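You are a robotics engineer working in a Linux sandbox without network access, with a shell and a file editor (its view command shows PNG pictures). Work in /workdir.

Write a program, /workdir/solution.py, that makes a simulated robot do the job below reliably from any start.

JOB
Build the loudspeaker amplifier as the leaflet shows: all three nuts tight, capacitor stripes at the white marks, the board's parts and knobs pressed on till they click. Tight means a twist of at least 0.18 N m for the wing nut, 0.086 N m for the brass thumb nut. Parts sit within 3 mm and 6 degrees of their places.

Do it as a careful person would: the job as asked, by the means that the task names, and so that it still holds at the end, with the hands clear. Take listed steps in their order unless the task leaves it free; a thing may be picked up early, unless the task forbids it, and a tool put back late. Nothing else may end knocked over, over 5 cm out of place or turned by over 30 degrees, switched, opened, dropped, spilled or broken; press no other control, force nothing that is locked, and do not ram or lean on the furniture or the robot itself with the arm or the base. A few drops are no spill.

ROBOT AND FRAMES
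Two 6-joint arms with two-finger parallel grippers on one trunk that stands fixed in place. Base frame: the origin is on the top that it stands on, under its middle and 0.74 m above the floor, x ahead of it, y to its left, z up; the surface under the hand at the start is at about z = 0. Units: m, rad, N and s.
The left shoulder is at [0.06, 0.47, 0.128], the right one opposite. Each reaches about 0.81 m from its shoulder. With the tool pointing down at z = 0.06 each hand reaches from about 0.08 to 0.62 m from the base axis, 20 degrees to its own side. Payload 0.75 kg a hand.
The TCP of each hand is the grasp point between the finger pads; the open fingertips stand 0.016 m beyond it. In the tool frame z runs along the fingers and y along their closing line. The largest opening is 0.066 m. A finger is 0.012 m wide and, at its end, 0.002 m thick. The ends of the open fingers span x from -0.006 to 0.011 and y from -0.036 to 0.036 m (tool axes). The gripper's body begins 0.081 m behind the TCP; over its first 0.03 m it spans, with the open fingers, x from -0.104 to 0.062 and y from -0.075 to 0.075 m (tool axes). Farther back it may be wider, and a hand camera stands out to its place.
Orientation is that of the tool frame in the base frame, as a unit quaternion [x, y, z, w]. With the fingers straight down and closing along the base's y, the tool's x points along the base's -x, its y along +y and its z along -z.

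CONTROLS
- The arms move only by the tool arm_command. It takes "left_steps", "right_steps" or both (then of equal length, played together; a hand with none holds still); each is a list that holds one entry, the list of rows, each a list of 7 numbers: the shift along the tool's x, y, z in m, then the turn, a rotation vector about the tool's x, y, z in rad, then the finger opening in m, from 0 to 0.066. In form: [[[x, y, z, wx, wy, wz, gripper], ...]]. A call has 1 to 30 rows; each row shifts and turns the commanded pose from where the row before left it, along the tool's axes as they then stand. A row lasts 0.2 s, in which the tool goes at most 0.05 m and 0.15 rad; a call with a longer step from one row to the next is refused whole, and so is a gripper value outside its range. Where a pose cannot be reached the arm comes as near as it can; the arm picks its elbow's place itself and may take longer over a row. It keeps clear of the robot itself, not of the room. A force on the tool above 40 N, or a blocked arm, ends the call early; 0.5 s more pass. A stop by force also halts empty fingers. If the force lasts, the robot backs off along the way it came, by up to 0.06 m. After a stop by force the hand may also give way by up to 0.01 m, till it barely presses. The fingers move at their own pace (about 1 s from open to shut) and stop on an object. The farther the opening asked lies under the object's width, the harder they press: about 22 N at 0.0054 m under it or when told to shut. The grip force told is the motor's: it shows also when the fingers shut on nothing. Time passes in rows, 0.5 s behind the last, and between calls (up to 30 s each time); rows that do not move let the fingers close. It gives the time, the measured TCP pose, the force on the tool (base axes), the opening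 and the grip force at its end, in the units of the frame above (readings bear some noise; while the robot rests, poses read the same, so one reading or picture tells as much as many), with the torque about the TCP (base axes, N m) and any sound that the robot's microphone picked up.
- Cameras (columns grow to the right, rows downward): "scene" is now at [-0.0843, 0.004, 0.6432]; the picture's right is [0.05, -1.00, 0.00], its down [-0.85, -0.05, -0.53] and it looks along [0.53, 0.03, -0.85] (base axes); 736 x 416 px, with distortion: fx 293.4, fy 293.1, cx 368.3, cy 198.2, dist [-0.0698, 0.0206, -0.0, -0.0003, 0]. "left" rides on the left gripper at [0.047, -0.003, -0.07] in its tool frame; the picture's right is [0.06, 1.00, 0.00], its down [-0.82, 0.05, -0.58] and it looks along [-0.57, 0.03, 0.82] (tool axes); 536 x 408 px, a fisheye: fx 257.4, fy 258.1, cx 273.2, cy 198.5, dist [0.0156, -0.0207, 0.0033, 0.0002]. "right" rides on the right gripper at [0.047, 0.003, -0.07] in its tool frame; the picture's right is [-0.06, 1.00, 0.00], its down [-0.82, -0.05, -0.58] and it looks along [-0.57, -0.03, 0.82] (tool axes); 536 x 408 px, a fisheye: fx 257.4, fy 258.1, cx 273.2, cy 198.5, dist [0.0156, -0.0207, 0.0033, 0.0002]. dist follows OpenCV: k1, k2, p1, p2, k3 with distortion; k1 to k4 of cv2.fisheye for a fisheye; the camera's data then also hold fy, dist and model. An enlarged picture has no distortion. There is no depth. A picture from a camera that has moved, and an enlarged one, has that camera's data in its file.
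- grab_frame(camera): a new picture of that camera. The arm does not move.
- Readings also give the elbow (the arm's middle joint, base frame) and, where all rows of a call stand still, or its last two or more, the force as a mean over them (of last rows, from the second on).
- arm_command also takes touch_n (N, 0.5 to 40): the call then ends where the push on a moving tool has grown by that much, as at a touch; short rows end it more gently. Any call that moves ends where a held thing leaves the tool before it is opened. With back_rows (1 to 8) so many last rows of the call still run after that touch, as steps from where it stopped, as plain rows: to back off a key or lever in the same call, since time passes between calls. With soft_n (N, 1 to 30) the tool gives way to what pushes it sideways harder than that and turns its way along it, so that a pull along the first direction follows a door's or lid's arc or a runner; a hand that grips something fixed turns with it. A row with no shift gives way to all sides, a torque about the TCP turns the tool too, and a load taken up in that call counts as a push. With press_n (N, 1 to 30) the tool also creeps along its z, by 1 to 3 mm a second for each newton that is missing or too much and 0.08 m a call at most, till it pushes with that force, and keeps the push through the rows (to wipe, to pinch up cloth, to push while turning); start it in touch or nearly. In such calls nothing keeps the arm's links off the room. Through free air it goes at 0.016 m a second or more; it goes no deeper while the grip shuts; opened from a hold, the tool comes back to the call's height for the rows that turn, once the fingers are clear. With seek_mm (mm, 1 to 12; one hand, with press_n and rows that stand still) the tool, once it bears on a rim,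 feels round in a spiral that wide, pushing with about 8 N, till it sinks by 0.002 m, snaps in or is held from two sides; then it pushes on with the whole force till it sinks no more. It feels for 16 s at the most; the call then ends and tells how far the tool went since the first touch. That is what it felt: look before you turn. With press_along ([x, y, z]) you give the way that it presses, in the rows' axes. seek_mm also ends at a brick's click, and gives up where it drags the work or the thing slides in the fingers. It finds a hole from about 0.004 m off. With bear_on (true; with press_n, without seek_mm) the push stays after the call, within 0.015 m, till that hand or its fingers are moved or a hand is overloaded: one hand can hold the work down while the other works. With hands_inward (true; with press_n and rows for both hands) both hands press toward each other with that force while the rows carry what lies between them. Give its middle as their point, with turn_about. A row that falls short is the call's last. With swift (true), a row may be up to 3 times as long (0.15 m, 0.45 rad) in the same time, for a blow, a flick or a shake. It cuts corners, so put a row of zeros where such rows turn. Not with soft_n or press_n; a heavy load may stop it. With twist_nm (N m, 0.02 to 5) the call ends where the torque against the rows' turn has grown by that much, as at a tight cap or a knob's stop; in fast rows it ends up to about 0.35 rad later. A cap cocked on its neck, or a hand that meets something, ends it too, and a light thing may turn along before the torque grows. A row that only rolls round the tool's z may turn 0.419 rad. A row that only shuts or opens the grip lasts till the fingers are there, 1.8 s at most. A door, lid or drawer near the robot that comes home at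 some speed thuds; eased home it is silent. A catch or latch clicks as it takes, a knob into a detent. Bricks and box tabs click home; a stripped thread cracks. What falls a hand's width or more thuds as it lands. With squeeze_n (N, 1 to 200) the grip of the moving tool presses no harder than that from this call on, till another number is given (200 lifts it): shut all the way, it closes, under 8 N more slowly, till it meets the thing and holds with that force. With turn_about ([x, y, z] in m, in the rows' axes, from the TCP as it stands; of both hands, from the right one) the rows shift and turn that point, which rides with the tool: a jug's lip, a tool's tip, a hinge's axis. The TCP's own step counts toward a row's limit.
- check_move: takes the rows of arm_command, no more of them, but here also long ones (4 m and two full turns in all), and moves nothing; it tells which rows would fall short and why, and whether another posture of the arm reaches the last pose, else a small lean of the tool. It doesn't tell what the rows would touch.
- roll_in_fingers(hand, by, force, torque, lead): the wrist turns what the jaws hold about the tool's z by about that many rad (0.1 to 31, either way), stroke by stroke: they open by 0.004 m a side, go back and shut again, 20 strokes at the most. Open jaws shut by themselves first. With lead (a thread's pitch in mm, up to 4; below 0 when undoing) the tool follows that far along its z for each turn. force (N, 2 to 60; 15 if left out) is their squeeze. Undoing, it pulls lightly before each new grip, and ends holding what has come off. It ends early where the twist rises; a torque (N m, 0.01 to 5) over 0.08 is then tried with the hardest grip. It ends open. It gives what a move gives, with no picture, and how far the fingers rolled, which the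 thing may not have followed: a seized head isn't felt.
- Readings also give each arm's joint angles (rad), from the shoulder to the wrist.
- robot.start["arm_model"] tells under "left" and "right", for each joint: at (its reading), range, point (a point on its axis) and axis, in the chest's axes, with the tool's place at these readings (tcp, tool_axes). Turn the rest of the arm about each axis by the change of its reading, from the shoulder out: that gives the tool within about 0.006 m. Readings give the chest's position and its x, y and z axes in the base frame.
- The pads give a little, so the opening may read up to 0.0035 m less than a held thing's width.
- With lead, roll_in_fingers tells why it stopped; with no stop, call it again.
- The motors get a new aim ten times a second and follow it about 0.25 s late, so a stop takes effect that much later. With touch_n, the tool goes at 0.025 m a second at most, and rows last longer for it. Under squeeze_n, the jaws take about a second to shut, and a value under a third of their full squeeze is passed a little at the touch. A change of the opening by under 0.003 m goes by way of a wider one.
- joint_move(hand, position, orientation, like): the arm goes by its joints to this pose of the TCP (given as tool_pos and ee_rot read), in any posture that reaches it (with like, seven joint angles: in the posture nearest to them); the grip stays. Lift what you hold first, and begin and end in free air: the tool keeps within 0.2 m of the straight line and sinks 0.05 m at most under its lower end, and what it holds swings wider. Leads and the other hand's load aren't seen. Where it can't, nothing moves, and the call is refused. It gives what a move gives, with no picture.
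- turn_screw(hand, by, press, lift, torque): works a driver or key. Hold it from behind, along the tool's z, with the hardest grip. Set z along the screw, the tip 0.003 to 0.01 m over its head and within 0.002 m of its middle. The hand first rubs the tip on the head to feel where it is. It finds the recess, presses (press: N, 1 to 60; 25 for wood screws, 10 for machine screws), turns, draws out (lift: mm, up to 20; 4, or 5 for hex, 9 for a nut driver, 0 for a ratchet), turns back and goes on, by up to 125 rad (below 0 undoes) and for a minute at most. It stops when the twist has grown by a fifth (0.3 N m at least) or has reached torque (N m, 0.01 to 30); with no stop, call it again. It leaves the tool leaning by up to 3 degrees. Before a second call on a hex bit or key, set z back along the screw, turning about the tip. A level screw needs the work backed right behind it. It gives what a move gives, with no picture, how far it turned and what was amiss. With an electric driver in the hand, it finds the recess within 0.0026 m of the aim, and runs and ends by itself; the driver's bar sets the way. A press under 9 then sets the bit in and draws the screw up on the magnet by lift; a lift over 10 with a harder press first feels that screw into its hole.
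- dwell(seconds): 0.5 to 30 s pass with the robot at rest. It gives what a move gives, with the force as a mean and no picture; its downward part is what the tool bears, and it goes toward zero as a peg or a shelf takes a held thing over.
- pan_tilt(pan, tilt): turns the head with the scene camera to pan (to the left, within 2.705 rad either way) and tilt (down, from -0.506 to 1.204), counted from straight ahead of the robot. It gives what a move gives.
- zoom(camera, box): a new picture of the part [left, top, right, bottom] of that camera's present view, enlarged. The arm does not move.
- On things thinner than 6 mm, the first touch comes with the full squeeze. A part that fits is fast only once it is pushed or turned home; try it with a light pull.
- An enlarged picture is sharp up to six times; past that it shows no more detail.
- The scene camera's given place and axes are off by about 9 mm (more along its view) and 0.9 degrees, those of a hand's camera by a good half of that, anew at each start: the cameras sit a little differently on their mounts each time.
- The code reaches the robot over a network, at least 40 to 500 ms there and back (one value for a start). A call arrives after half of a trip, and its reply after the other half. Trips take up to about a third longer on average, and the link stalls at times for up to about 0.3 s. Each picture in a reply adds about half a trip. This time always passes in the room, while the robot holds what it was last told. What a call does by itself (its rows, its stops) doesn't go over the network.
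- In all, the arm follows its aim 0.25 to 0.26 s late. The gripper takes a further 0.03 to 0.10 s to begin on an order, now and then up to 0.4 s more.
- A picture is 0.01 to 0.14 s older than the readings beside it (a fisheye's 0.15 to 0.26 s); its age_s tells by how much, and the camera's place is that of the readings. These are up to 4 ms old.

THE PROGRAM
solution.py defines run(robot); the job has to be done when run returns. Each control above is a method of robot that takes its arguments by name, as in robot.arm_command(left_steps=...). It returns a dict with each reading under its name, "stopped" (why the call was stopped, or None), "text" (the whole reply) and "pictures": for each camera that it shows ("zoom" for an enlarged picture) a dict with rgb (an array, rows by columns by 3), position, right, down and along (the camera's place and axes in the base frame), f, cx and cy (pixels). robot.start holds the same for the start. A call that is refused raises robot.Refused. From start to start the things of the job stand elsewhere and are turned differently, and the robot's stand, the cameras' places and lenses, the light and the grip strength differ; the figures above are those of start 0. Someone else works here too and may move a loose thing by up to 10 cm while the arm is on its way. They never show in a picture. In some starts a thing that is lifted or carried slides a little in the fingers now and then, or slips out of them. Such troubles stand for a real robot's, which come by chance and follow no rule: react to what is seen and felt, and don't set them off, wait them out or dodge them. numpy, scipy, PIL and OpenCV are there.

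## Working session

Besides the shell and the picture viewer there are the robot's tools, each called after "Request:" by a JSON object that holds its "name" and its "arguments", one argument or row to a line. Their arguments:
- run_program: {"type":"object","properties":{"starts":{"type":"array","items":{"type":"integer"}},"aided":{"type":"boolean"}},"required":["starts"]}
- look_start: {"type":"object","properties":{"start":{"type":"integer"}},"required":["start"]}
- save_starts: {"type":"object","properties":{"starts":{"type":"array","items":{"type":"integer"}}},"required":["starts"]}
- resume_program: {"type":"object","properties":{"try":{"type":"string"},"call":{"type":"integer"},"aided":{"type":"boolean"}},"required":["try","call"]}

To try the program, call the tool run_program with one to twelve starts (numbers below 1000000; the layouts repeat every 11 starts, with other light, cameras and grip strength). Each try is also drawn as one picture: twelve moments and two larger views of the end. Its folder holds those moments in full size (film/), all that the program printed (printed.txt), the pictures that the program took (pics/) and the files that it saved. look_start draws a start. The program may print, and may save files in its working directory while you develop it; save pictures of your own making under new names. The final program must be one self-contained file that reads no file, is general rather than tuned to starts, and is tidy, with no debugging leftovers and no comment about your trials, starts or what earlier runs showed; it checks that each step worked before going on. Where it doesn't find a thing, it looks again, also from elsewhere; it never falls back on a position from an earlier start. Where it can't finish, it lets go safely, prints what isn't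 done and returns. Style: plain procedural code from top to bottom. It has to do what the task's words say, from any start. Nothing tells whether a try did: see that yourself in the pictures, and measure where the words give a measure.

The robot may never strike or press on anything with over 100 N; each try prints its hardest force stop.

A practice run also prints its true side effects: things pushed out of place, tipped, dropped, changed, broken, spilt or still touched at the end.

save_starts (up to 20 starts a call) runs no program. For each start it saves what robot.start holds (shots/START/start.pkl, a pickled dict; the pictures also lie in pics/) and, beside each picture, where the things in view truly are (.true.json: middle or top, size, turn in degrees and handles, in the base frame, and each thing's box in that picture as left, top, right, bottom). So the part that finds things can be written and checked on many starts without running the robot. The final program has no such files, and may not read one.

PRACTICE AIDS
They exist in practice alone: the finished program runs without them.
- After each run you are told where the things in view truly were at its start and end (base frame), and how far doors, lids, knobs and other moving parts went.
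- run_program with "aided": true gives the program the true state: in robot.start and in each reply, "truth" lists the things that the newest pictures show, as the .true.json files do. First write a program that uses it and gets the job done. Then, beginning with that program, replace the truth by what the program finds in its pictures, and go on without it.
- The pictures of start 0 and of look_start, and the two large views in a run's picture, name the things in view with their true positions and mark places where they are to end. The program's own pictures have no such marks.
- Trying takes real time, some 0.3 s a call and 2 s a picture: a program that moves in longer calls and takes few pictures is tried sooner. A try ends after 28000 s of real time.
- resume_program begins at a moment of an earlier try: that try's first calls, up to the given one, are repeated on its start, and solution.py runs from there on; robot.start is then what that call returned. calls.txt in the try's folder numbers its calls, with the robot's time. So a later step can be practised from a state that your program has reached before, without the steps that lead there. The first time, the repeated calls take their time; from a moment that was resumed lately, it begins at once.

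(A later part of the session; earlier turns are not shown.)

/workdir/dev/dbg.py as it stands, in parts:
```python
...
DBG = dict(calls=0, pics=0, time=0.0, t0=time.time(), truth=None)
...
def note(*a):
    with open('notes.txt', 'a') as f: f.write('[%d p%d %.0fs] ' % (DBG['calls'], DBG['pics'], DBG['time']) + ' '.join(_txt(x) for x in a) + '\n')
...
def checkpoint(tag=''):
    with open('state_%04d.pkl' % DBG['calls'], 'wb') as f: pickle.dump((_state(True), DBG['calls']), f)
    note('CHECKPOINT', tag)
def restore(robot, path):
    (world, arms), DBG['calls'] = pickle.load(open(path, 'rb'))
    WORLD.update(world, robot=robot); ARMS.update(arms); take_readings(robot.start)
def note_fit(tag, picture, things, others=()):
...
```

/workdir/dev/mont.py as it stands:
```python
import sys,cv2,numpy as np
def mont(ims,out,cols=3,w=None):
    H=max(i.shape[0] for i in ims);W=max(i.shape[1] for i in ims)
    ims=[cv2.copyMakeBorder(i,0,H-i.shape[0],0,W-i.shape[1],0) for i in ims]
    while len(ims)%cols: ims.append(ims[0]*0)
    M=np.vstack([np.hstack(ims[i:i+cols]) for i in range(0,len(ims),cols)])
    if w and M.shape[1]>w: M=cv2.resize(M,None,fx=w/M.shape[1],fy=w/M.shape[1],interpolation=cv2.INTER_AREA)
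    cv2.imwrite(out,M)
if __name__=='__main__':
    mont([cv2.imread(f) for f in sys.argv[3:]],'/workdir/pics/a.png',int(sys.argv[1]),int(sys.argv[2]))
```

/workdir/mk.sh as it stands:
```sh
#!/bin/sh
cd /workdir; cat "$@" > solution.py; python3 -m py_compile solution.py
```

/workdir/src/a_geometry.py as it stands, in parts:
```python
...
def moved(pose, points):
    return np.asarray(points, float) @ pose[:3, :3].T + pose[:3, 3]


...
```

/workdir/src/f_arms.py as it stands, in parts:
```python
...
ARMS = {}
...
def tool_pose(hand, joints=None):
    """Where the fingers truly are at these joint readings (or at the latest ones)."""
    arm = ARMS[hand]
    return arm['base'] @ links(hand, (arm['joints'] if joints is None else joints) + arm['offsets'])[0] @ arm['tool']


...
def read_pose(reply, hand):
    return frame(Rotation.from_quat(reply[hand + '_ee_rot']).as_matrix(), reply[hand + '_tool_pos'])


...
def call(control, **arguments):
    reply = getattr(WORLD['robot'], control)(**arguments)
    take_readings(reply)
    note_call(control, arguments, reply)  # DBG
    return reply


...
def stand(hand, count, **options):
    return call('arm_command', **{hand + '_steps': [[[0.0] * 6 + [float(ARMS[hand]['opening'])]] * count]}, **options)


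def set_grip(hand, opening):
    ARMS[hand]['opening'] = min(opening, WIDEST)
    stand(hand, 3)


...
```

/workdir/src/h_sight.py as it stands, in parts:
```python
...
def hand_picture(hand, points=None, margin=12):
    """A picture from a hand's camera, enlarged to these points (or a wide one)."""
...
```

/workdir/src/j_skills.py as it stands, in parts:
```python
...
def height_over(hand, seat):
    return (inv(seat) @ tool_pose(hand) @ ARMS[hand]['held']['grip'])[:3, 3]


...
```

```bash
cd /workdir && cat src/g_clearance.py src/h_sight.py
```

```text
# ---------------------------------------------------------------- keeping clear

def body_balls():
    """Balls (x, y, z, radius in the tool frame) round the gripper's body, with a margin."""
    balls = [(x, y, -93, 20) for x in (-17, 17) for y in np.linspace(-63, 63, 7)]
    balls += [(x, y, z, 19) for x, z in ((-103, -115), (-85, -122), (-68, -132), (-45, -125)) for y in (-12, 12)]
    return np.array(balls + [(51, 0, -89, 17), (-12, 0, -125, 36), (0, 0, -165, 34), (0, 0, -200, 36)]) * MM


def finger_balls():
    """Balls that fill one finger, with y counted from its tip's inner face."""
    balls = []
    for z in (15.3, 12.5, 9, 4.5, -1.5, -9, -18, -30):
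        inner, outer = 0.1 * (16 - z), 1.4 + 0.45 * (16 - z)
        low, high, radius = -1.9 - 0.365 * (16 - z), 8.05 + 0.195 * (16 - z), (outer - inner) / 2
        count = int((high - low - 2 * radius) / (radius + 2)) + 2
        balls += [(x, inner + radius, z, radius) for x in np.linspace(low + radius, high - radius, count)]
    return np.array(balls + [(x, 20, z, 14) for x in (-16, 0, 16) for z in (-50, -68)]) * MM


BODY_BALLS, FINGER_BALLS = body_balls(), finger_balls()
FAR = 0.033


def hand_balls(opening, held=None):
    fingers = FINGER_BALLS + [0, opening / 2, 0, 0]
    balls = [BODY_BALLS, fingers, fingers * [1, -1, 1, 1]]
    if held:
        shape = SHAPES[held['kind']]
        points = moved(held['grip'], shape['point'][::len(shape['point']) // 50])
        balls.append(np.c_[points, np.zeros(len(points))])
    return np.vstack(balls)


def bulk(thing):
    """Solids, in the base frame, that enclose a loose thing."""
    kind, pose = thing['kind'], thing['pose']
    solids = [solid for solid in SOLIDS[kind] if solid[1][:, 2].max() > 0.005 or solid[1][:, 2].min() < 0]
    if kind != 'board':
        low, high = SHAPES[kind]['low'] / MM, SHAPES[kind]['high'] / MM
        upright_round = (PARTS[kind][2] == 0 or kind == 'capacitor') and abs(pose[2, 2]) > 0.99
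        solids = [box('side', 0, 0, *(high - low)[:2], low[2], high[2], high[1] * upright_round)]
    return [(paint, moved(pose, corners), radius) for paint, corners, radius in solids]


def room(but=None, margin=2.5 * MM):
    """All that a hand could hit, grown by a margin; fingertips may graze the surfaces that things rest on."""
    solids = [box('side', 300, 0, 2000, 2000, -100, 0)] + WORLD['obstacles']
    solids += [(paint, moved(WORLD[kind], corners), radius) for kind in FIXTURES[1:] for paint, corners, radius in SOLIDS[kind]]
    solids += [solid for thing in WORLD['things'] if thing is not but and thing['pose'] is not None for solid in bulk(thing)]
    shape = shape_of(solids, None)
    offset = shape['offset'] + margin
    offset[:, 1] -= margin + 1.3 * MM
    return dict(shape, offset=offset, radius=np.where(shape['radius'] > 0, shape['radius'] + margin, 10.0))


def gaps(hand, joints, balls, space):
    """For each posture and each ball of the hand and the arm: its centre and its distance from the nearest solid, up to FAR."""
    arm = ARMS[hand]
    pose, corner, elbow, wrist = links(hand, joints + arm['offsets'])
    pose = arm['base'] @ pose @ arm['tool']
    limbs = [SHOULDERS[hand] + (corner - SHOULDERS[hand]) * share for share in (0.6, 0.8, 1)]
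    limbs += [elbow + (wrist - elbow) * share for share in np.linspace(0, 0.85, 6)]
    centres = np.concatenate([balls[:, :3] @ np.swapaxes(pose[:, :3, :3], 1, 2) + pose[:, None, :3, 3],
                              moved(arm['base'], np.stack(limbs, 1))], 1).astype(np.float32)
    radii = np.r_[balls[:, 3], np.full(len(limbs), 0.042)]
    reach = np.tile(radii.astype(np.float32), len(joints)) + FAR
    order = np.argsort(centres[..., 2].ravel() - reach)
    (x, y, z), reach = centres.reshape(-1, 3)[order].T.copy(), reach[order]
    bottom, distance = z - reach, reach.copy()
    for normal, offset, middle, radius, corners in zip(*(space[key] for key in ('normal', 'offset', 'middle', 'radius', 'corners'))):
        low, high = corners.min(0), corners.max(0)
        end = np.searchsorted(bottom, np.float32(high[2]))
        use = np.nonzero((abs(x[:end] - np.float32(low[0] + high[0]) / 2) < reach[:end] + np.float32(high[0] - low[0]) / 2)
                         & (abs(y[:end] - np.float32(low[1] + high[1]) / 2) < reach[:end] + np.float32(high[1] - low[1]) / 2))[0]
        away = (normal @ [x[use], y[use], z[use]] - offset[:, None]).max(0)
        distance[use] = np.minimum(distance[use], np.maximum(away, np.hypot(x[use] - middle[0], y[use] - middle[1]) - radius))
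    distance[order] = distance.copy()
    return centres, distance.reshape(len(joints), -1) - radii


def sweep(hand, corners, pace=0.033):
    """Joint readings along straight lines between postures, so close that the tool moves at most pace at a time."""
    path = []
    for start, end in zip(corners, corners[1:]):
        poses = links(hand, np.linspace(start, end, 9))[0]
        travel = norm(np.diff(poses[:, :3, 3], axis=0), axis=1).max()
        turn = norm(np.diff(poses[:, :3, :3], axis=0), axis=(1, 2)).max() / np.sqrt(2)
        path += list(np.linspace(start, end, int(8 * max(travel, turn * 0.27) / pace) + 2)[1:])


def route(hand, goal):
    """Postures by way of which the arm gets to the goal with room to spare, or None."""
    arm = ARMS[hand]
    start, space = arm['joints'], room(arm['held'], 0.0)
    balls = hand_balls(max(arm['opening'], arm['width']), arm['held'])
    lifts = [np.array([0, shoulder, elbow, 0, 0, 0]) for shoulder, elbow in
             ((0, 0), (-0.05, 0), (0, -0.15), (-0.12, 0), (0.1, -0.4), (-0.22, 0), (0.25, -0.7), (-0.35, 0), (-0.4, 0.3))]
    ways = [[start, goal]] + [[start, start + lifts[a], goal + lifts[b], goal]
                              for a, b in sorted(np.ndindex(len(lifts), len(lifts)), key=sum)[1:]]
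    rest = joints_for(hand, rest_pose(hand))
    ways += [[start, start + lifts[a], rest, goal + lifts[b], goal] for a in (3, 4) for b in (3, 4)]
    best, best_slack = None, -0.012
    for way in ways:
        if not all(ARMS[hand]['offsets'][2] + corner[2] > 0.3 for corner in way[1:]):
            continue
        centres, gap = gaps(hand, np.vstack([start, sweep(hand, way, 0.016)]), balls, space)
        needed = np.minimum(*(gap[end] - 0.002 + 0.3 * norm(centres - centres[end], axis=2) for end in (0, -1)))
        slack = (gap - np.minimum(needed, 0.02)).min()
        if slack > best_slack:
            best, best_slack = way, slack
        if slack >= 0:
            break
    note('route', hand, best and len(best), round(best_slack * 1000, 1))  # DBG
    return best


def rest_pose(hand):
    side = np.sign(SHOULDERS[hand][1])
    return shift(0.28, 0.43 * side, 0.31) @ about_y(np.pi)


def travel(hand, pose, rest=1):
    """Takes the tool through free air to a pose; the other arm makes way first."""
    for other in ARMS:
        if other != hand and norm(tool_pose(other)[:3, 3] - rest_pose(other)[:3, 3]) > 0.03:
            drive(other, rest_pose(other), 0)
    drive(hand, pose, rest)


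def drive(hand, pose, rest):
    way = route(hand, joints_for(hand, pose))
    if way is None:
        raise RuntimeError('there is no clear way for the arm')
    if follow(hand, sweep(hand, way), rest):
        raise RuntimeError('the arm was stopped on its way')


# ---------------------------------------------------------------- taking pictures

def camera_pose(data):
    left, _, right = np.linalg.svd(np.array([data['right'], data['down'], data['along']]).T)
    return frame(left @ right, data['position'])


def enlarged(camera, left, top, width, height):
    data = call('zoom', camera=camera, box=[float(value) for value in (left, top, left + width, top + height)])['pictures']['zoom']
    return dict(rgb=data['rgb'], f=data['f'], centre=np.array([data['cx'], data['cy']]), pose=camera_pose(data))


def scene_picture(points):
    """A sharp picture from the head of the part of the bench that holds these points, pieced from enlargements."""
    lens = WORLD['scene lens']
    seen = moved(inv(camera_pose(lens)), points)
    matrix = np.array([[lens['f'], 0, lens['cx']], [0, lens['fy'], lens['cy']], [0, 0, 1]])
    spots = cv2.projectPoints(seen, np.zeros(3), np.zeros(3), matrix, np.array(lens['dist'], float))[0][:, 0]
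    whole = np.array(lens['rgb'].shape[1::-1])
    size = whole * max(1 / 6, lens['f'] / 1750)
    low, high = np.clip(spots.min(0), 0, whole - size), np.clip(spots.max(0) - size, 0, whole - size)
    starts = [np.linspace(a, max(a, b), int(np.ceil(max(b - a, 0) / (0.96 * side))) + 1) for a, b, side in zip(low, high, size)]
    tiles = [enlarged('scene', left, top, *size) for top in starts[1] for left in starts[0]]
    f = min(tile['f'] for tile in tiles)
    centre = f * np.max([tile['centre'] / tile['f'] for tile in tiles], 0)
    width, height = (centre + f * np.max([(whole - tile['centre']) / tile['f'] for tile in tiles], 0)).astype(int)
    rgb = np.full((height, width, 3), (150, 120, 90), np.uint8)
    for tile in tiles:
        scale = f / tile['f']
        cv2.warpAffine(tile['rgb'], np.c_[scale * np.eye(2), centre - scale * tile['centre']], (int(width), int(height)),
                       rgb, cv2.INTER_LINEAR, cv2.BORDER_TRANSPARENT)
    return dict(rgb=rgb, f=f, centre=centre, pose=WORLD['scene fix'] @ tiles[0]['pose'], gain=WORLD['scene gain'])


def hand_picture(hand, points=None, margin=12):
    """A picture from a hand's camera, enlarged to these points (or a wide one)."""
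    arm = ARMS[hand]
    lens = arm['lens']
    low, high = lens['cx'] - np.array([170, 170 + lens['cx'] - lens['cy']]), np.array([lens['cx'] + 170, lens['cy'] + 150])
    if points is not None:
        seen = moved(inv(tool_pose(hand) @ arm['mount']), points)
        spots = [lens['cx'], lens['cy']] + unit(seen[:, :2]) * lens['f'] * np.arctan2(norm(seen[:, :2], axis=1), seen[:, 2])[:, None]
        low, high = np.clip(spots.min(0) - margin, [60, 0], [400, 300]), np.clip(spots.max(0) + margin, [130, 70], [476, 380])
    side = np.clip((high - low).max(), 90, 360)
    picture = enlarged(hand, *np.clip((low + high - side) / 2, [40, 0], [496 - side, 408 - side]), side, side)
    arm['joints'] = ideal_joints(hand, picture['pose'] @ inv(arm['told mount']))
    picture.update(pose=tool_pose(hand) @ arm['mount'], gain=arm['gain'])
    note_picture(hand, picture)  # DBG
    return picture


def corners_of(shape, pose, margin=0.0):
    return moved(pose, np.where(np.indices((2, 2, 2)).reshape(3, -1).T, shape['low'] - margin, shape['high'] + margin))


def fingers_of(hand):
    return shape_of(finger_solids(max(ARMS[hand]['width'], 0.0)), 0.5, -20), tool_pose(hand)


def held_by(hand):
    held = ARMS[hand]['held']
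    return [(SHAPES[held['kind']], tool_pose(hand) @ held['grip'])] if held else []


def spread_about(point, pose, shifts, turns, axes=np.eye(3)):
    """A belief about a pose whose spreads hold at a point away from its origin."""
    lever = np.eye(6)
    lever[:3, 3:] = np.cross(np.eye(3), point - pose[:3, 3]).T
    return lever.T @ spread(shifts, turns, axes) @ lever


# ---------------------------------------------------------------- getting to know the arms

def wake(robot):
    WORLD.update(robot=robot, things=[], obstacles=[])
    for hand in SHOULDERS:
        lens = robot.start['pictures'][hand]
        mount = inv(read_pose(robot.start, hand)) @ camera_pose(lens)
        ARMS[hand] = {'lens': lens, 'told mount': mount, 'mount': mount, 'gain': np.full(3, 1 / 255, np.float32),
                      'base': np.eye(4), 'offsets': np.zeros(6), 'tool': np.eye(4), 'way': np.zeros(6),
                      'opening': WIDEST, 'held': None, 'views': []}
    take_readings(robot.start)


def find_mount(hand):
    """Finds how the hand's camera sits, from the fingers that it sees."""
    arm = ARMS[hand]
    belief, worst = spread(4, 0.35), 1.0
    for opening, spans in ((WIDEST, (40, 30, 20, 10, 5, 3, 2)), (0.03, (8, 5, 3, 2))):
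        set_grip(hand, opening)
        shape, pose = fingers_of(hand)
        picture = hand_picture(hand, moved(pose, [(0, y, z) for y in (-0.04, 0.04) for z in (0.016, -0.015)]))
        picture['pose'] = arm['mount']
        found = fit(picture, shape, np.eye(4), belief, spans=spans)
        arm['mount'] = inv(found['pose']) @ arm['mount']
        belief, worst = belief + found['weight'] / 4, min(worst, found['score'])
    note('mount', hand, round(worst, 2), (twist_between(arm['told mount'], arm['mount']) * 1000).round(1))  # DBG
    set_grip(hand, WIDEST)
    return worst > 0.45


def view_poses(hand, count, dice):
    """Varied poses, well clear of everything, from which the hand's camera sees the chassis."""
    poses = []
    for _ in range(600):
        target = moved(WORLD['chassis'], [dice.uniform(-0.11, 0.11), dice.uniform(-0.05, 0.05), 0])
        outward = np.arctan2(*(target - SHOULDERS[hand])[1::-1])
        pose = (about_z(outward) @ frame(rotation([dice.uniform(-0.6, 0.6), dice.uniform(-0.75, 0.25), 0]))
                @ about_z(dice.uniform(-2.7, 2.7)) @ about_y(np.pi))
        camera = pose @ ARMS[hand]['mount']
        poses.append(shift(*target - camera[:3, 3] - camera[:3, 2] * dice.uniform(0.16, 0.27)) @ pose)
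    poses = np.array(poses)
    joints = joints_for(hand, poses)
    sight = (poses @ ARMS[hand]['mount'])[:, 2, 2]
    good = within_limits(hand, joints) & (abs(joints[:, 3]) < 1.2) & (joints[:, 2] > 0.55) & (sight < -0.55)
    good[good] = gaps(hand, joints[good], hand_balls(WIDEST), room())[1].min(1) > 0.03
    chosen = [np.argmax(good)]
    while len(chosen) < min(count, good.sum()):
        apart = norm((joints[:, None] - joints[chosen]) * [2, 2, 1.5, 1.2, 1.2, 0.4], axis=2).min(1)
        chosen.append(np.argmax(apart * good))
    return poses[sorted(chosen, key=lambda index: joints[index, 5])]


def bench_view(hand, unsure):
    """Finds the tool's true pose from the chassis, the trays and the mat in a wide picture, and keeps it."""
    arm, chassis = ARMS[hand], WORLD['chassis']
    picture, loose = hand_picture(hand), things_in_place()
    shape, _ = fingers_of(hand)
    spot, paint, _ = faces(picture, SHAPES['chassis'], chassis, [fingers_of(hand)])
    columns, rows = spot[paint == PAINT['grey']].astype(int).T
    if len(rows) < 15:
        return
    picture['gain'] = white_balance(picture['rgb'][rows, columns])
    starts = [picture['pose']]
    if unsure:
        poses = search(picture, SHAPES['chassis'], [chassis @ about_z(a) for a in np.linspace(-0.09, 0.09, 7)], 0.04,
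                       [fingers_of(hand)] + loose, 50)
        starts += [chassis @ inv(pose) @ picture['pose'] for pose in poses[:2]]
    best = dict(score=0.5)
    for camera in starts:
        for spans in ((16, 12, 9, 7, 5), (4, 3, 2)):
            found = fit(dict(picture, pose=camera), WORLD['bench'], np.eye(4), spread_about(chassis[:3, 3], np.eye(4), 15, 3),
                        loose + [(shape, camera @ inv(arm['mount']))], spans)
            camera = inv(found['pose']) @ camera
        if found['score'] > best['score'] and found['count'] > 60:
            best = dict(found, pose=camera @ inv(arm['mount']), joints=arm['joints'], gain=picture['gain'])
    if 'joints' in best:
        floor = inv(spread_about(best['pose'][:3, 3], np.eye(4), 0.5, 0.08))
        arm['views'].append(dict(best, root=np.linalg.cholesky(inv(4 * inv(best['weight'] + np.eye(6)) + floor)).T))
        arm['gain'] = np.median([view['gain'] for view in arm['views']], 0)
    note('view', hand, round(best['score'], 2), 'joints' in best and (twist_between(tool_pose(hand), best['pose']) * 1000).round(1))  # DBG


def fit_arm(hand):
    """Sets the arm's errors (its joints' offsets, how it stands, how its fingers sit) to agree with the views."""
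    arm = ARMS[hand]
    spreads = np.array([15, 10, 15, 30, 22, 40, 12, 12, 2, 3, 3, 0.1, 0.8, 0.6, 1.5, 3, 3, 2]) / 1000
    stand_point = shift(*SHOULDERS[hand])

    def misses(errors):
        scaled = errors * spreads
        arm.update(offsets=scaled[:6], base=nudged(stand_point, scaled[6:12]) @ inv(stand_point), tool=nudged(np.eye(4), scaled[12:]))
        each = [view['root'] @ twist_between(np.eye(4), view['pose'] @ inv(tool_pose(hand, view['joints']))) for view in arm['views']]
        return np.concatenate([miss / (1 + (miss @ miss) / 30) ** 0.35 for miss in each] + [errors])

    arm['errors'] = least_squares(misses, arm.get('errors', np.zeros(18)), diff_step=None, max_nfev=15).x
    misses(arm['errors'])


def calibrate(hand):
    """Learns where the hand truly is for its readings, from views of the bench."""
    arm, dice = ARMS[hand], np.random.default_rng(0)
    for count in (9, 5, 5):
        for pose in view_poses(hand, count, dice):
            travel(hand, pose, rest=2)
            bench_view(hand, len(arm['views']) < 4)
            if arm['views']:
                fit_arm(hand)
        if len(arm['views']) >= 7:
            note('arm', hand, (arm['offsets'] * 1000).round(), arm['gain'] * 255)  # DBG
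            return
    raise RuntimeError(f'the {hand} hand\'s camera does not find the chassis')


# ---------------------------------------------------------------- looking over the bench

def bench_picture():
    return scene_picture([(x, y, 0) for x in (-0.05, 0.3, 0.66) for y in (-0.42, 0.58)])


def survey():
    """Takes the arms out of the way and finds the fixtures and the parts from the head."""
    for hand, arm in ARMS.items():
        follow(hand, sweep(hand, [arm['joints'], joints_for(hand, rest_pose(hand))]), 2)
    for pan, tilt in ((0.0, 1.0), (0.15, 0.9), (-0.1, 1.1)):
        call('pan_tilt', pan=pan, tilt=tilt)
        WORLD.update({'scene lens': call('grab_frame', camera='scene')['pictures']['scene'],
                      'scene fix': np.eye(4), 'scene gain': np.full(3, 1 / 255, np.float32)})
        picture = bench_picture()
        told = picture['pose']
        if find_fixtures(picture):
            WORLD.update({'scene fix': picture['pose'] @ inv(told), 'scene gain': picture['gain']})
            for kind, (count, _, _) in PARTS.items():
                poses = [one['pose'] for one in find_kind(picture, kind)] + [None] * count
                WORLD['things'] += [dict(kind=kind, pose=pose, done=False) for pose in poses[:count]]
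            return
    raise RuntimeError('the chassis and the trays are not to be seen')
```

```bash
cd /workdir && cat src/i_plan.py src/j_skills.py; cat dev/fv.py; python3 dev/fv.py 015 4
```

```text
# ---------------------------------------------------------------- choosing a hand, a grip and a place

# In the leaflet's order: what carries the part, its seats there, and how far above a seat it meets its guide (mm).
STEPS = {
    'pad': ('chassis', [(*BOLT, PLATE)], 47),
    'transformer': ('chassis', [(*BOLT, 11)], 44),
    'disc': ('chassis', [(*BOLT, 41)], 14),
    'wing nut': ('chassis', [(*BOLT, 44)], 11),
    'spacer': ('chassis', [(BOARD_MIDDLE + x, y, PLATE) for x, y in STUDS], 23),
    'board': ('chassis', [(BOARD_MIDDLE, 0, 22)], 11),
    'thumb nut': ('board', [(x, y, 0) for x, y in STUDS[:2]], 9),
    'capacitor': ('board', CAPACITOR_SEATS, 6),
    'fuse': ('board', [FUSE_SEAT], 6),
    'card': ('board', [CARD_SEAT], 6),
    'sink': ('board', [SINK_SEAT], 6),
    'red knob': ('board', KNOB_SEATS[:1], 8),
    'black knob': ('board', KNOB_SEATS[1:], 8),
}

# Where the pads hold a part, its widths for closing lines spaced evenly round it, and how low the fingertips may reach (mm).
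GRIPS = {
    'pad': ((0, 0, 0), [56], -0.8),
    'transformer': ((0, 0, 14), [58.5], 2),
    'disc': ((0, 0, 0), [44], -0.8),
    'wing nut': ((0, 0, 9), [13, 32] * 2, 1.2),
    'spacer': ((0, 0, 6.5), [12], 1.2),
    'board': ((-2, 2, 9), [21.7, 15.5] * 2, 4),
    'thumb nut': ((0, 0, 8.5), [16], 2),
    'capacitor': ((0, 0, 17), [22] * 12, 2),
    'fuse': ((0, 0, 7), [4.7, 18.8] * 2, 1.2),
    'card': ((0, 0, 16), [5.6, 38] * 2, 2),
    'sink': ((0, 0, 17), [14, 36] * 2, 2),
    'red knob': ((0, 0, 8.5), [17.7], 2),
    'black knob': ((0, 0, 8.5), [17.7], 2),
}
NUTS = ('wing nut', 'thumb nut')
PAD_POINT = np.array([3, 0, 12]) * MM
HOVER = 0.03
PLAY = 0.009
MOVE_COST = 1.5


def carrier_pose(kind):
    if STEPS[kind][0] == 'chassis':
        return WORLD['chassis']
    return next(thing['pose'] for thing in WORLD['things'] if thing['kind'] == 'board')


def free_seats(kind):
    """The seats for this kind that are still empty, in the frame of what carries them."""
    taken = [thing['seat'] for thing in WORLD['things'] if thing['kind'] == kind and thing['done']]
    return [shift(*np.array(place) * MM) for place in STEPS[kind][1]
            if all(norm(seat[:2, 3] - np.array(place[:2]) * MM) > MM for seat in taken)]


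def grasps(kind):
    """The ways to hold a part: the tool's poses in the part's frame, and the widths between the fingers."""
    point, widths, floor = GRIPS[kind]
    poses, spans = [], []
    for index, pitch in ((index, pitch) for index in range(len(widths)) for pitch in np.radians(np.arange(-180, 180, 5))):
        pose = about_y(np.pi + pitch) @ shift(*-PAD_POINT * [kind not in NUTS, 1, 1])
        tips = moved(pose, [(-1.9 * MM, 0, 0.016), (8.05 * MM, 0, 0.016)]) / MM + [0, 0, point[2]]
        depth = max(widths[(index + len(widths) // 4) % len(widths)] / 2 - 0.8, 0)
        back = -np.sign(np.sin(pitch)) * min(0, depth - (-np.sign(np.sin(pitch)) * tips[:, 0]).max())
        up = max(0, floor - tips[:, 2].min()) - max(0, tips[:, 2].max() + 1 - SHAPES[kind]['high'][2] / MM) * (abs(pitch) > 1.6)
        poses.append(shift(*np.array(point) * MM) @ about_z(2 * np.pi * index / len(widths)) @ shift(back * MM, 0, up * MM) @ pose)
        spans.append(widths[index] * MM)
    return np.array(poses), np.array(spans)


def reach_costs(hand, poses, holds, rise=HOVER):
    """How awkward each grasp of a part in each pose is for an arm, the room left aside; infinite where it can't be done."""
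    upright = np.einsum('pk,gkc->pgc', poses[:, 2, :3], holds[:, :3, :3])
    where = np.nonzero((abs(upright[..., 1]) < 0.3) & (upright[..., 2] < 0) & (upright[..., 0] > -0.86) & (upright[..., 0] < 0.72))
    tools = poses[where[0]] @ holds[where[1]]
    cost = 0.4 * upright[where][:, 0] ** 2 + 10 * upright[where][:, 1] ** 2
    for height in (0, rise):
        joints = joints_for(hand, raised(tools, height)) + ARMS[hand]['offsets']
        spare = np.minimum(joints - JOINTS_LOW, JOINTS_HIGH - joints)
        cost += np.where(spare.min(1) > 0, 3 * (np.maximum(0.25 - spare, 0) ** 2).sum(1), np.inf)
    costs = np.full(upright.shape[:2], np.inf, np.float32)
    costs[where] = cost + 0.03 * joints[:, 3] ** 2 + 0.005 * joints[:, 5] ** 2
    return costs


def mind_room(hand, costs, poses, holds, openings, space):
    """Adds to the costs of grasps for lack of room."""
    for opening in set(openings):
        where = np.nonzero(np.isfinite(costs) & (openings == opening))
        if len(where[0]):
            balls = hand_balls(min(opening, WIDEST))
            gap = gaps(hand, joints_for(hand, poses[where[0]] @ holds[where[1]]), balls, space)[1]
            body = np.minimum(gap[:, :len(BODY_BALLS)].min(1), gap[:, len(balls):].min(1))
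            beside = gap[:, :len(balls)][:, balls[:, 2] < 0.005].min(1)
            lack = np.maximum(1 - body / 0.012, 0) + 0.4 * np.maximum(1 - beside / 0.005, 0) + np.maximum(-gap.min(1) / (0.7 * MM), 0)
            costs[where] += np.where(gap.min(1) > -3 * MM, lack, np.inf)


def free_spots(size, space):
    """Level spots with room for a part of this size: some that both arms get near, and some that are wide open."""
    spots = np.mgrid[0.06:0.52:0.015, -0.34:0.44:0.015, 0:1].reshape(3, -1).T
    spots = spots[in_work_area(spots)]
    spots[:, 2] = [level_at(spot) for spot in spots]
    clear = np.maximum((np.einsum('spc,nc->nsp', space['normal'][:, 2:], spots) - space['offset'][:, 2:]).max(2),
                       norm(spots[:, None, :2] - space['middle'][:, :2], axis=2) - space['radius'])
    clear = np.where(space['offset'][:, 1] > spots[:, 2:] + MM, clear, 1.0).min(1) - size
    strain = np.array([norm((spots - shoulder)[:, :2], axis=1) for shoulder in SHOULDERS.values()])
    merit = np.minimum(clear, 0.03) + 0.1 * np.minimum(norm(spots[:, :2], axis=1), 0.22)
    chosen = []
    for count, excess in ((10, strain.max(0) - 0.54), (13, abs(strain[0] - 0.4) - 0.05), (16, abs(strain[1] - 0.4) - 0.05)):
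        for index in np.argsort(0.3 * np.maximum(excess, 0) - merit):
            if len(chosen) < count and clear[index] > 0.006 and all(norm(spots[index] - spot) > 0.045 for spot in chosen):
                if all(abs(level_at(spots[index] + polar(size + 0.004, way, 0)) - spots[index, 2]) < MM for way in range(0, 360, 45)):
                    chosen.append(spots[index])
    return chosen


def resting_ways(kind):
    """The ways in which a part can be set down for a new grip; a round one lies with its y level."""
    ways = []
    for way in rest_poses(kind, 0.0):
        if way[2, 2] > 0.5:
            ways += [way @ spin for spin in spins(kind)]
        elif way[2, 2] > -0.5 and kind != 'wing nut':
            ways += [way @ about_z(roll) for roll in ((np.pi / 2, -np.pi / 2) if is_round(kind) else (0,))]
    return np.array(ways)


def is_round(kind):
    return len(set(GRIPS[kind][1])) == 1


def spins(kind):
    """The turns about its axis that leave a part looking the same."""
    count = PARTS[kind][2] or 24
    return [about_z(2 * np.pi * index / count) for index in range(count)]


def seat_costs(hand, kind, goals, holds, openings, space):
    """How awkward each grasp is for putting the part on each seat."""
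    lean = np.arccos(np.clip(-holds[:, 2, 2], -1, 1))
    entry = STEPS[kind][2] * MM
    goals = raised(goals, entry / 2 if kind in NUTS else 0.002 if kind in ('pad', 'disc') else 0.0)
    costs = reach_costs(hand, goals, holds, entry + 0.02) + (25 * lean if kind in NUTS else 1.5 * lean ** 2).astype(np.float32)
    mind_room(hand, costs, goals, holds, openings, space)
    return costs


def plan(thing):
    """The next move for a part: straight to a seat, or to a resting place from which it gets there in the fewest moves."""
    kind, pose, space = thing['kind'], thing['pose'], room(thing)
    holds, widths = grasps(kind)
    lying = is_round(kind) and abs(pose[2, 2]) < 0.7
    rolled = about_z(np.arctan2(pose[2, 1], pose[2, 0]) if lying else 0.0)
    ends = [np.eye(4)] + [shift(z=0.012) @ about_y(np.pi)] * int(kind == 'spacer' and lying)
    starts, ways = np.array([pose @ rolled @ end @ spin for end in ends for spin in spins(kind)]), resting_ways(kind)
    if kind == 'capacitor':
        holds, starts, ways = rolled @ holds, starts @ inv(rolled), ways @ inv(rolled)
    seats = [seat @ spin for seat in free_seats(kind) for spin in spins(kind)]
    goals = carrier_pose(kind) @ np.array(seats)
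    taking = np.array([reach_costs(hand, starts, holds) for hand in ARMS])
    for hand, costs in zip(ARMS, taking):
        mind_room(hand, costs, starts, holds, widths + PLAY, space)
    seating = np.array([seat_costs(hand, kind, goals, holds, widths + 0.7 * PLAY, space) for hand in ARMS])
    spots = free_spots(SHAPES[kind]['size'], space) if (taking + seating.min(1)[:, None]).min() > MOVE_COST else []
    rests = np.array([shift(*spot) @ ways for spot in spots]).reshape(-1, 4, 4)
    resting = np.array([reach_costs(hand, rests, holds) for hand in ARMS])
    checked = np.zeros(len(rests), bool)
    while True:
        onward, ahead = seating.min(1), np.full(len(rests), np.inf, np.float32)
        for _ in range(3 if spots else 0):
            ahead = np.minimum(ahead, MOVE_COST + (resting + onward[:, None]).min((0, 2)))
            onward = np.minimum(onward, (resting + ahead[:, None]).min(1))
        total = taking + onward[:, None]
        if np.isinf(total.min()):
            note('no plan', kind, pose[:3, 3].round(3), np.isfinite(taking).sum((1, 2)), np.isfinite(seating).sum((1, 2)), len(spots))  # DBG
            return dict(cost=np.inf)
        arm, start, hold = np.unravel_index(total.argmin(), total.shape)
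        move = dict(hand=list(ARMS)[arm], cost=float(total.min()), width=widths[hold], start=starts[start], hold=holds[hold])
        if seating[arm, :, hold].min() <= onward[arm, hold]:
            return dict(move, seat=seats[seating[arm, :, hold].argmin()], goal=goals[seating[arm, :, hold].argmin()])
        rest = (resting[arm, :, hold] + ahead).argmin()
        if checked[rest]:
            return dict(move, seat=None, goal=rests[rest])
        there = slice(rest - rest % len(ways), rest - rest % len(ways) + len(ways))
        for hand, costs in zip(ARMS, resting):
            mind_room(hand, costs[there], rests[there], holds, widths + PLAY, space)
        checked[there] = True


# ---------------------------------------------------------------- looking closely

def around(hand, point, but=None):
    """What may hide or back a thing near this point in a hand's picture."""
    sunk = [(shape, raised(pose, -2 * MM)) for shape, pose in fixtures()[1:] + things_in_place(but)]
    return near(sunk, point, 0.05) + [fingers_of(hand)]


def look_at(hand, thing):
    """Fits a loose thing where it is expected in a hand's picture."""
    kind, pose = thing['kind'], thing['pose']
    shape, reach = SHAPES[kind], 0.008
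    picture = hand_picture(hand, corners_of(shape, pose, reach))
    middle = moved(pose, shape['centre'])
    poses = [nudged(pose, np.r_[0, 0, 0, 0, 0, angle]) for angle in (0, -0.1, 0.1)]
    belief = spread_about(middle, pose, (6, 6, 1.2), (3, 3, 10))
    found = best_fit(picture, kind, poses, reach, belief, around(hand, middle, thing))
    note('look', kind, found['score'], found['share'], twist_between(pose, found['pose']) * 1000)  # DBG
    note_fit('look ' + kind, picture, [(shape, found['pose'])], around(hand, middle, thing))  # DBG
    return found


def look_in_hand(hand):
    """Fits the held part between the fingers, and keeps how it sits there."""
    held, tool = ARMS[hand]['held'], tool_pose(hand)
    shape, pose = SHAPES[held['kind']], tool @ held['grip']
    picture = hand_picture(hand, corners_of(shape, pose, 0.002))
    tool, fingers = tool_pose(hand), [fingers_of(hand)]
    pose = tool @ held['grip']
    belief = spread_about(moved(tool, PAD_POINT), pose, (2, 0.5, 1.5), (2, 5, 5), tool)
    rough = facing(picture, moved(pose, shape['centre']), 1.5 * shape['size'], min(shape['size'] / 40, 0.4 * MM))
    found = fit(rough, shape, pose, belief, fingers, (12, 9, 7, 5, 3), step=3)
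    found = fit(picture, shape, found['pose'], belief, fingers, (6, 4, 3, 2), pose)
    note('in hand', held['kind'], found['score'], found['count'], twist_between(held['grip'], inv(tool) @ found['pose']) * 1000)  # DBG
    note_fit('hand ' + held['kind'], picture, [(shape, found['pose'])], fingers)  # DBG
    held['grip'] = inv(tool) @ found['pose']
    return found


def look_at_seat(hand, kind, seat):
    """Where a seat is for this arm, from a wide picture of what carries it."""
    carrier, pose = STEPS[kind][0], carrier_pose(kind)
    point = (pose @ seat)[:3, 3]
    picture = hand_picture(hand)
    others = [one for one in things_in_place() if one[0] is not SHAPES[carrier]] + [fingers_of(hand)] + held_by(hand)
    belief = spread_about(point, pose, (2.5, 2.5, 1.5), (0.6, 0.6, 0.8))
    found = fit(picture, SHAPES[carrier], pose, belief, others, (12, 9, 7, 5, 3, 2))
    note('seat', kind, found['score'], found['count'], twist_between(pose @ seat, found['pose'] @ seat) * 1000)  # DBG
    note_fit('seat ' + kind, picture, [(SHAPES[carrier], found['pose'])], others)  # DBG
    return found['pose'] @ seat


def spun_like(kind, pose, like):
    """Of the poses that a part can't be told from, the one nearest to another."""
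    if PARTS[kind][2] == 0:
        turn = inv(pose)[:3, :3] @ like[:3, :3]
        return pose @ about_z(np.arctan2(turn[1, 0] - turn[0, 1], turn[0, 0] + turn[1, 1]))
    return min((pose @ spin for spin in spins(kind)), key=lambda one: norm(twist_between(one, like)[3:]))


# ---------------------------------------------------------------- handling a part

def take(thing, move):
    hand, kind = move['hand'], thing['kind']
    arm = ARMS[hand]
    arm['opening'] = min(move['width'] + 2 * PLAY, WIDEST)
    travel(hand, raised(move['start'] @ move['hold'], HOVER), 2)
    found = look_at(hand, thing)
    thing['pose'] = pose = spun_like(kind, found['pose'], move['start'])
    arm['opening'] = min(move['width'] + PLAY, WIDEST)
    goal = pose @ move['hold']
    lower_onto(hand, goal, PAD_POINT, (0.022, 0.012, 0.005), 1.0 * MM)
    note('at grip', twist_between(goal, tool_pose(hand)) * 1000)  # DBG
    thing['grip'] = inv(tool_pose(hand)) @ pose
    set_grip(hand, 0.0)
    note('shut', arm['width'] * 1000, move['width'] * 1000, twist_between(goal, tool_pose(hand)) * 1000)  # DBG
    thing['pose'], arm['held'] = None, thing
    glide(hand, raised(goal, HOVER), 0.03, 2)
    note('lifted', arm['width'] * 1000)  # DBG
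    look_in_hand(hand)


def height_over(hand, seat):
    return (inv(seat) @ tool_pose(hand) @ ARMS[hand]['held']['grip'])[:3, 3]


def offer(move):
    """Brings the held part just above its guide. Gives the seat as the arm finds it."""
    hand = move['hand']
    thing = ARMS[hand]['held']
    kind = thing['kind']
    entry = STEPS[kind][2] * MM
    travel(hand, raised(move['goal'], entry + 0.02) @ inv(spun_like(kind, thing['grip'], inv(move['hold']))), 2)
    look_in_hand(hand)
    thing['grip'] = spun_like(kind, thing['grip'], inv(move['hold']))
    seat = look_at_seat(hand, kind, move['seat'])
    goal = raised(seat, entry + 0.0015) @ inv(thing['grip'])
    lower_onto(hand, goal, moved(thing['grip'], (0, 0, SHAPES[kind]['low'][2])), (0.015, 0.007, 0.003))
    note('offered', height_over(hand, seat) * 1000, twist_between(goal, tool_pose(hand)) * 1000)  # DBG
    return seat


def let_go(hand, width):
    arm = ARMS[hand]
    thing, arm['held'] = arm['held'], None
    thing['pose'] = tool_pose(hand) @ thing['grip']
    set_grip(hand, width + 0.7 * PLAY)
    glide(hand, raised(tool_pose(hand), HOVER), 0.03, 2)
import sys,glob;sys.path.insert(0,'/workdir/dev')
from mont import mont
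import cv2
d=sorted(glob.glob('/workdir/runs/%s*'%sys.argv[1]))[-1];cols=int(sys.argv[2]);pats=sys.argv[3:] or ['']
fs=sorted(glob.glob(d+'/fits/*.jpg'));out=[]
for f in fs:
    n=f.split('/')[-1];k=int(n[:4])
    for p in pats:
        if ('-' in p and int(p.split('-')[0])<=k<=int(p.split('-')[1])) or ('-' not in p and p in n): out.append(f);break
ims=[cv2.imread(f) for f in out[:30]];print(len(out))
ims=[cv2.resize(i,(536,int(536*i.shape[0]/i.shape[1]))) for i in ims]
mont(ims,'/workdir/pics/a.png',cols,min(2000,cols*536))
10
```

View /workdir/pics/a.png

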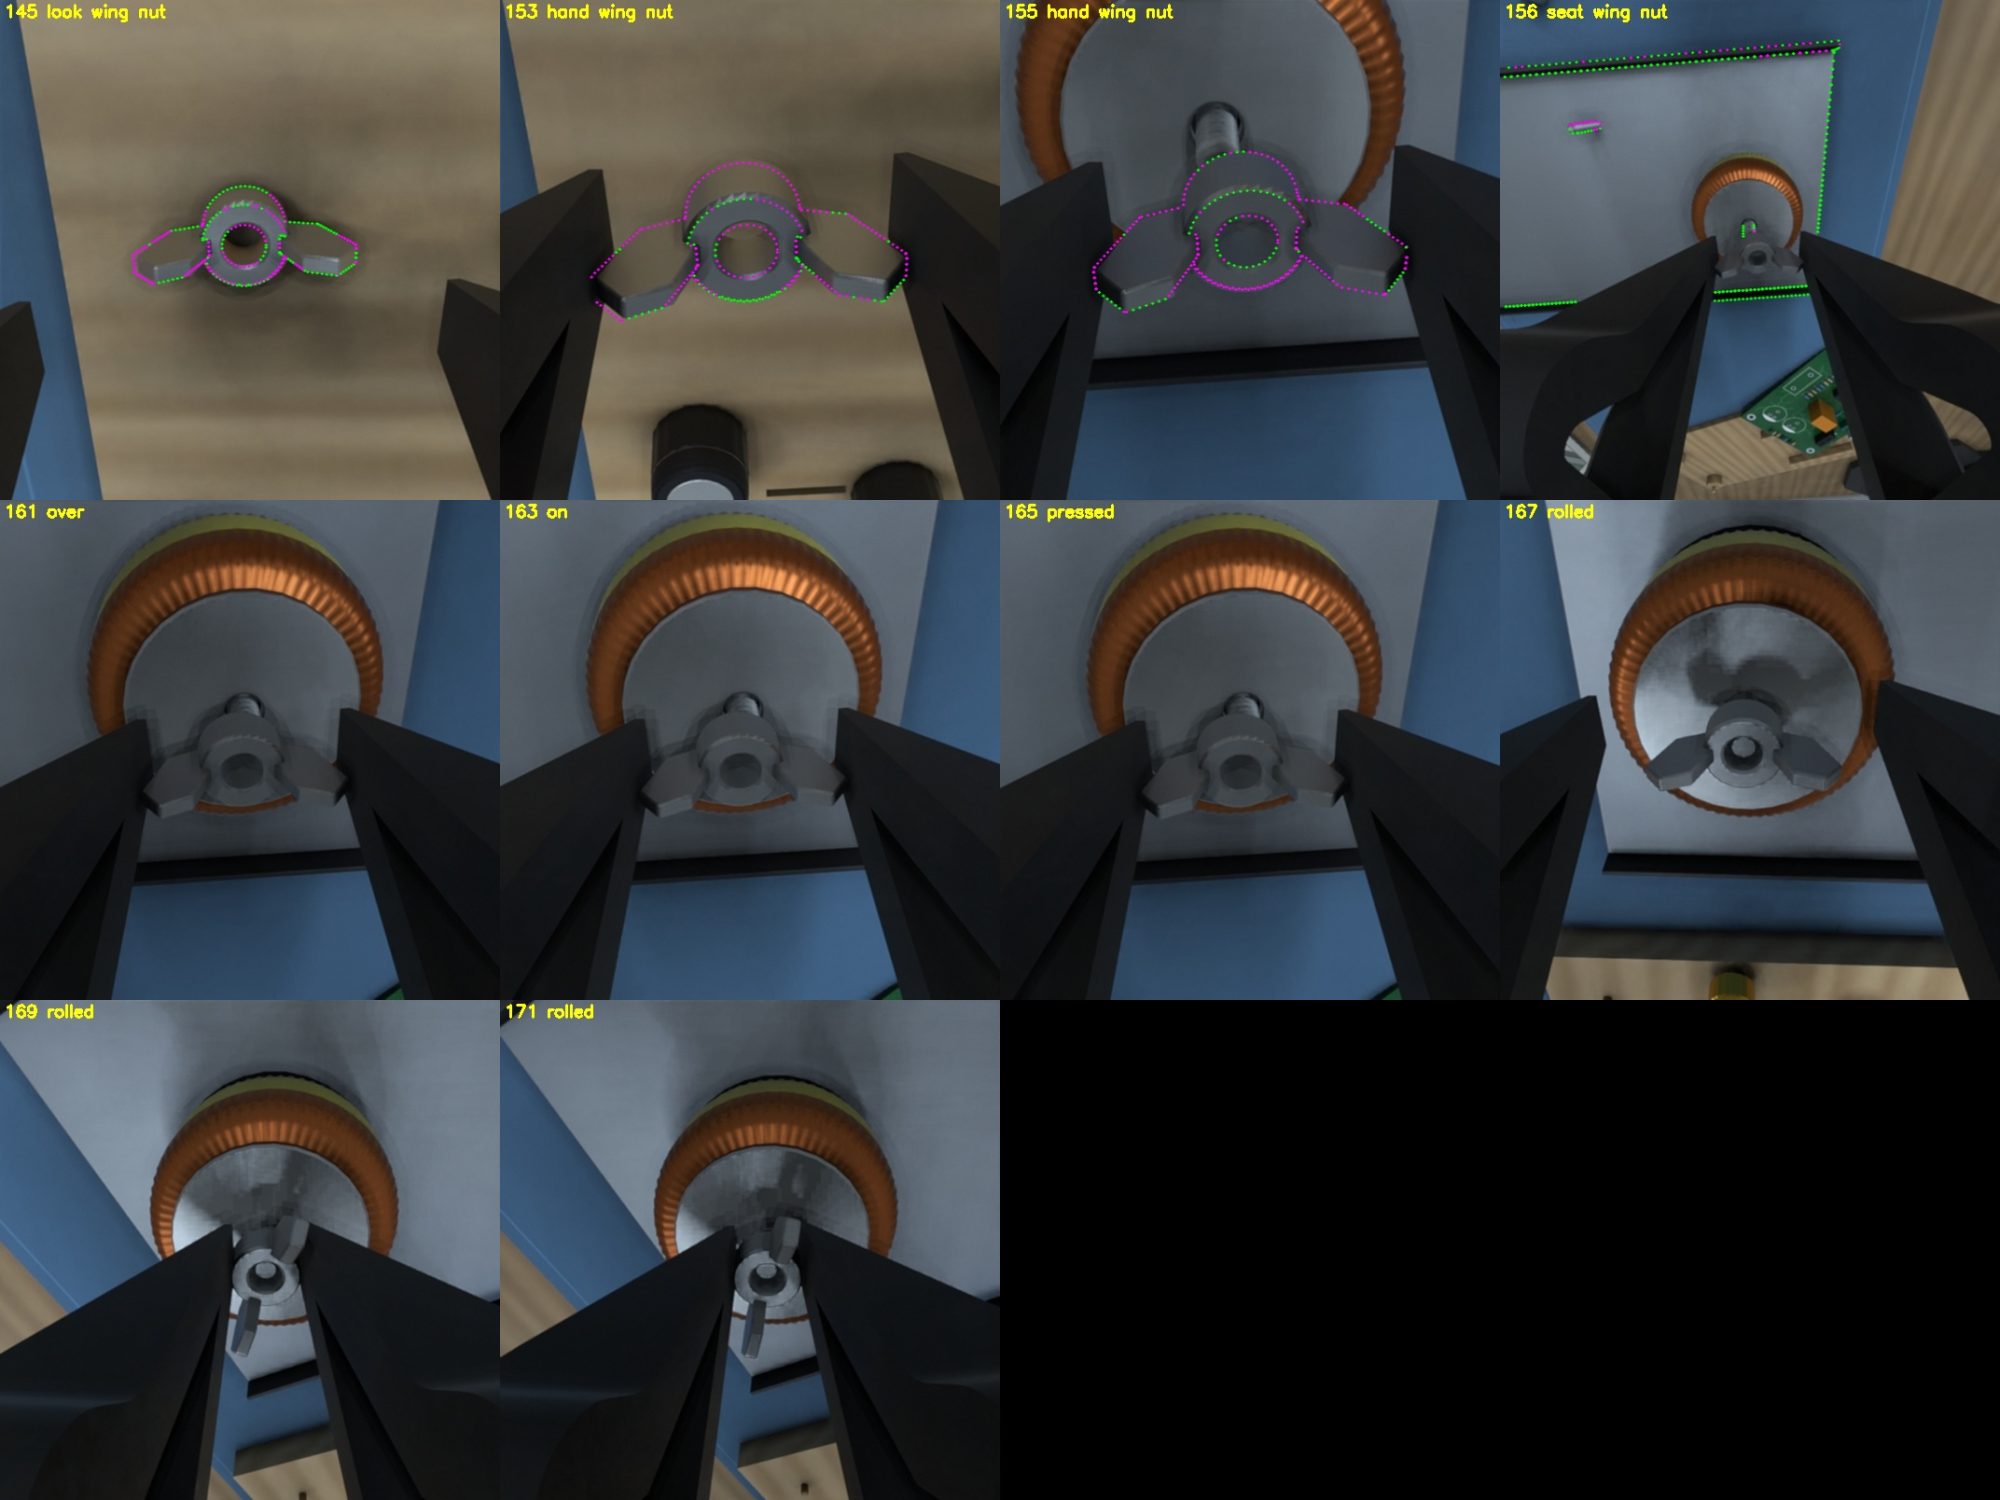

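```bash
cd /workdir && cat > dev/xp.py <<'EOF'

TN = ['wing']
def tru():
    return [(x['name'][:12], x['centre'], x['foot_top_z'], x['yaw'], x['tilt']) for x in DBG['truth'] or [] if any(n in x['name'] for n in TN)]
def snap(hand, tag, points=None):
    p = hand_picture(hand, points); note_fit(tag, p, [])
    note('truth', tag, tru())
def say(r, hand, tag=''):
    t = [l for l in r['text'].split('\n') if not l.startswith(('left', 'right', 'chest', 'head', 'time'))]
    T = tool_pose(hand)
    note(' ', tag, 'xyz', T[:3, 3] * 1000, 'q6 %.3f w %.1f' % (ARMS[hand]['joints'][5], ARMS[hand]['width'] * 1000), 'F', r[hand + '_ft_force'], 'Tz %.3f' % (read_pose(r, hand)[:3, 2] @ r[hand + '_wrist_torque']), r['stopped'], t)
    return r
def roll(hand, angle, step=0.4, rest=0, **options):
    n = int(abs(angle) / step) + 1
    rows = [[0., 0., 0., 0., 0., angle / n, float(ARMS[hand]['opening'])]] * n + [[0.] * 6 + [float(ARMS[hand]['opening'])]] * rest
    return call('arm_command', **{hand + '_steps': [rows]}, **options)
EOF
cat > dev/r4.py <<'EOF'
def run(robot):
    restore(robot, '/workdir/runs/015_start22/state_0160.pkl')
    move, seat = pickle.load(open('/workdir/runs/015_start22/move.pkl', 'rb')); hand = move['hand']
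    near_nut = lambda: moved(seat, [(x, y, z) for x in (-.025, .025) for y in (-.025, .025) for z in (0, .03)])
    note('grip', ARMS[hand]['held']['grip'][:3, 3] * 1000)
    say(stand(hand, 3, press_n=6, seek_mm=4), hand, 'seek'); note('h', height_over(hand, seat) * 1000)
    snap(hand, 'sought', near_nut())
    say(roll(hand, -1.0, 0.3, press_n=3), hand, 'back'); note('h', height_over(hand, seat) * 1000)
    snap(hand, 'back', near_nut())
    for k in range(16):
        r = say(roll(hand, np.pi, 0.2, 2, twist_nm=0.25), hand, 'turn'); note('h', height_over(hand, seat) * 1000)
        if k % 2 == 0 or r['stopped']: snap(hand, 'turned', near_nut())
        if r['stopped'] or 'twist' in r['text']: break
        set_grip(hand, 0.044)
        say(roll(hand, -np.pi), hand, 'return')
        ARMS[hand]['opening'] = 0.0; say(stand(hand, 3), hand, 'shut')
    checkpoint('turned')
    say(stand(hand, 3), hand, 'stand')
    for k in range(8):
        say(roll(hand, 0.02, 0.01, 2), hand, 'more')
    snap(hand, 'more', near_nut())
EOF
./mk.sh src/*.py dev/dbg.py dev/xp.py dev/r4.py
```

```text
(no output)
```

Request:
{"name": "resume_program", "arguments": {
  "try": "runs/015_start22",
  "call": 160,
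  "aided": true
}}

```text
start 22: the program ran to its end; ended at 457 s after 70 calls; force stops 0; side effects: am wing is still touched; picture: runs/016_start22/film.png
truly, at the start (base frame, m): amplifier chassis middle [0.375, -0.003, 0.028], turned -1.0 degrees; rubber pad middle [0.374, 0.428, 0.022], turned -67.0 degrees; ring transformer middle [0.454, 0.132, 0.015], turned 179.0 degrees; clamp disc middle [0.412, 0.34, 0.022], turned -67.0 degrees; green amplifier board middle [0.224, 0.225, 0.024], turned -133.0 degrees; white spacer middle [0.391, 0.108, 0.006], turned -73.0 degrees; white spacer middle [0.367, -0.101, 0.006], turned 85.0 degrees; white spacer middle [0.398, -0.182, 0.02], turned -150.0 degrees; white spacer middle [0.53, -0.193, 0.006], turned 69.0 degrees; wing nut middle [0.275, -0.247, 0.023], turned -90.0 degrees; brass thumb nut middle [0.278, -0.121, 0.021], turned -94.0 degrees; blue filter capacitor middle [0.465, -0.152, 0.011], turned 89.0 degrees; brass thumb nut middle [0.275, -0.195, 0.021], turned -90.0 degrees; blue filter capacitor middle [0.493, -0.21, 0.018], turned -150.0 degrees; black heat sink middle [0.163, -0.329, 0.007], turned -100.0 degrees; red tone card middle [0.365, -0.156, 0.025], turned -90.0 degrees
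truly, at the end (base frame, m): amplifier chassis middle [0.375, -0.004, 0.028], turned 0.0 degrees; rubber pad middle [0.285, -0.003, 0.009], turned -113.0 degrees; ring transformer middle [0.285, -0.004, 0.026], turned 154.0 degrees; clamp disc middle [0.284, -0.004, 0.042], turned -91.0 degrees; green amplifier board middle [0.224, 0.225, 0.024], turned -133.0 degrees; white spacer middle [0.391, 0.108, 0.006], turned -73.0 degrees; white spacer middle [0.367, -0.101, 0.006], turned 85.0 degrees; white spacer middle [0.398, -0.182, 0.02], turned -150.0 degrees; white spacer middle [0.53, -0.193, 0.006], turned 69.0 degrees; wing nut middle [0.285, -0.003, 0.052], turned 7.0 degrees; brass thumb nut middle [0.278, -0.121, 0.021], turned -94.0 degrees; blue filter capacitor middle [0.465, -0.152, 0.011], turned 89.0 degrees; brass thumb nut middle [0.275, -0.195, 0.021], turned -90.0 degrees; blue filter capacitor middle [0.493, -0.21, 0.018], turned -150.0 degrees; black heat sink middle [0.163, -0.329, 0.007], turned -100.0 degrees; red tone card middle [0.365, -0.156, 0.025], turned -90.0 degrees
```

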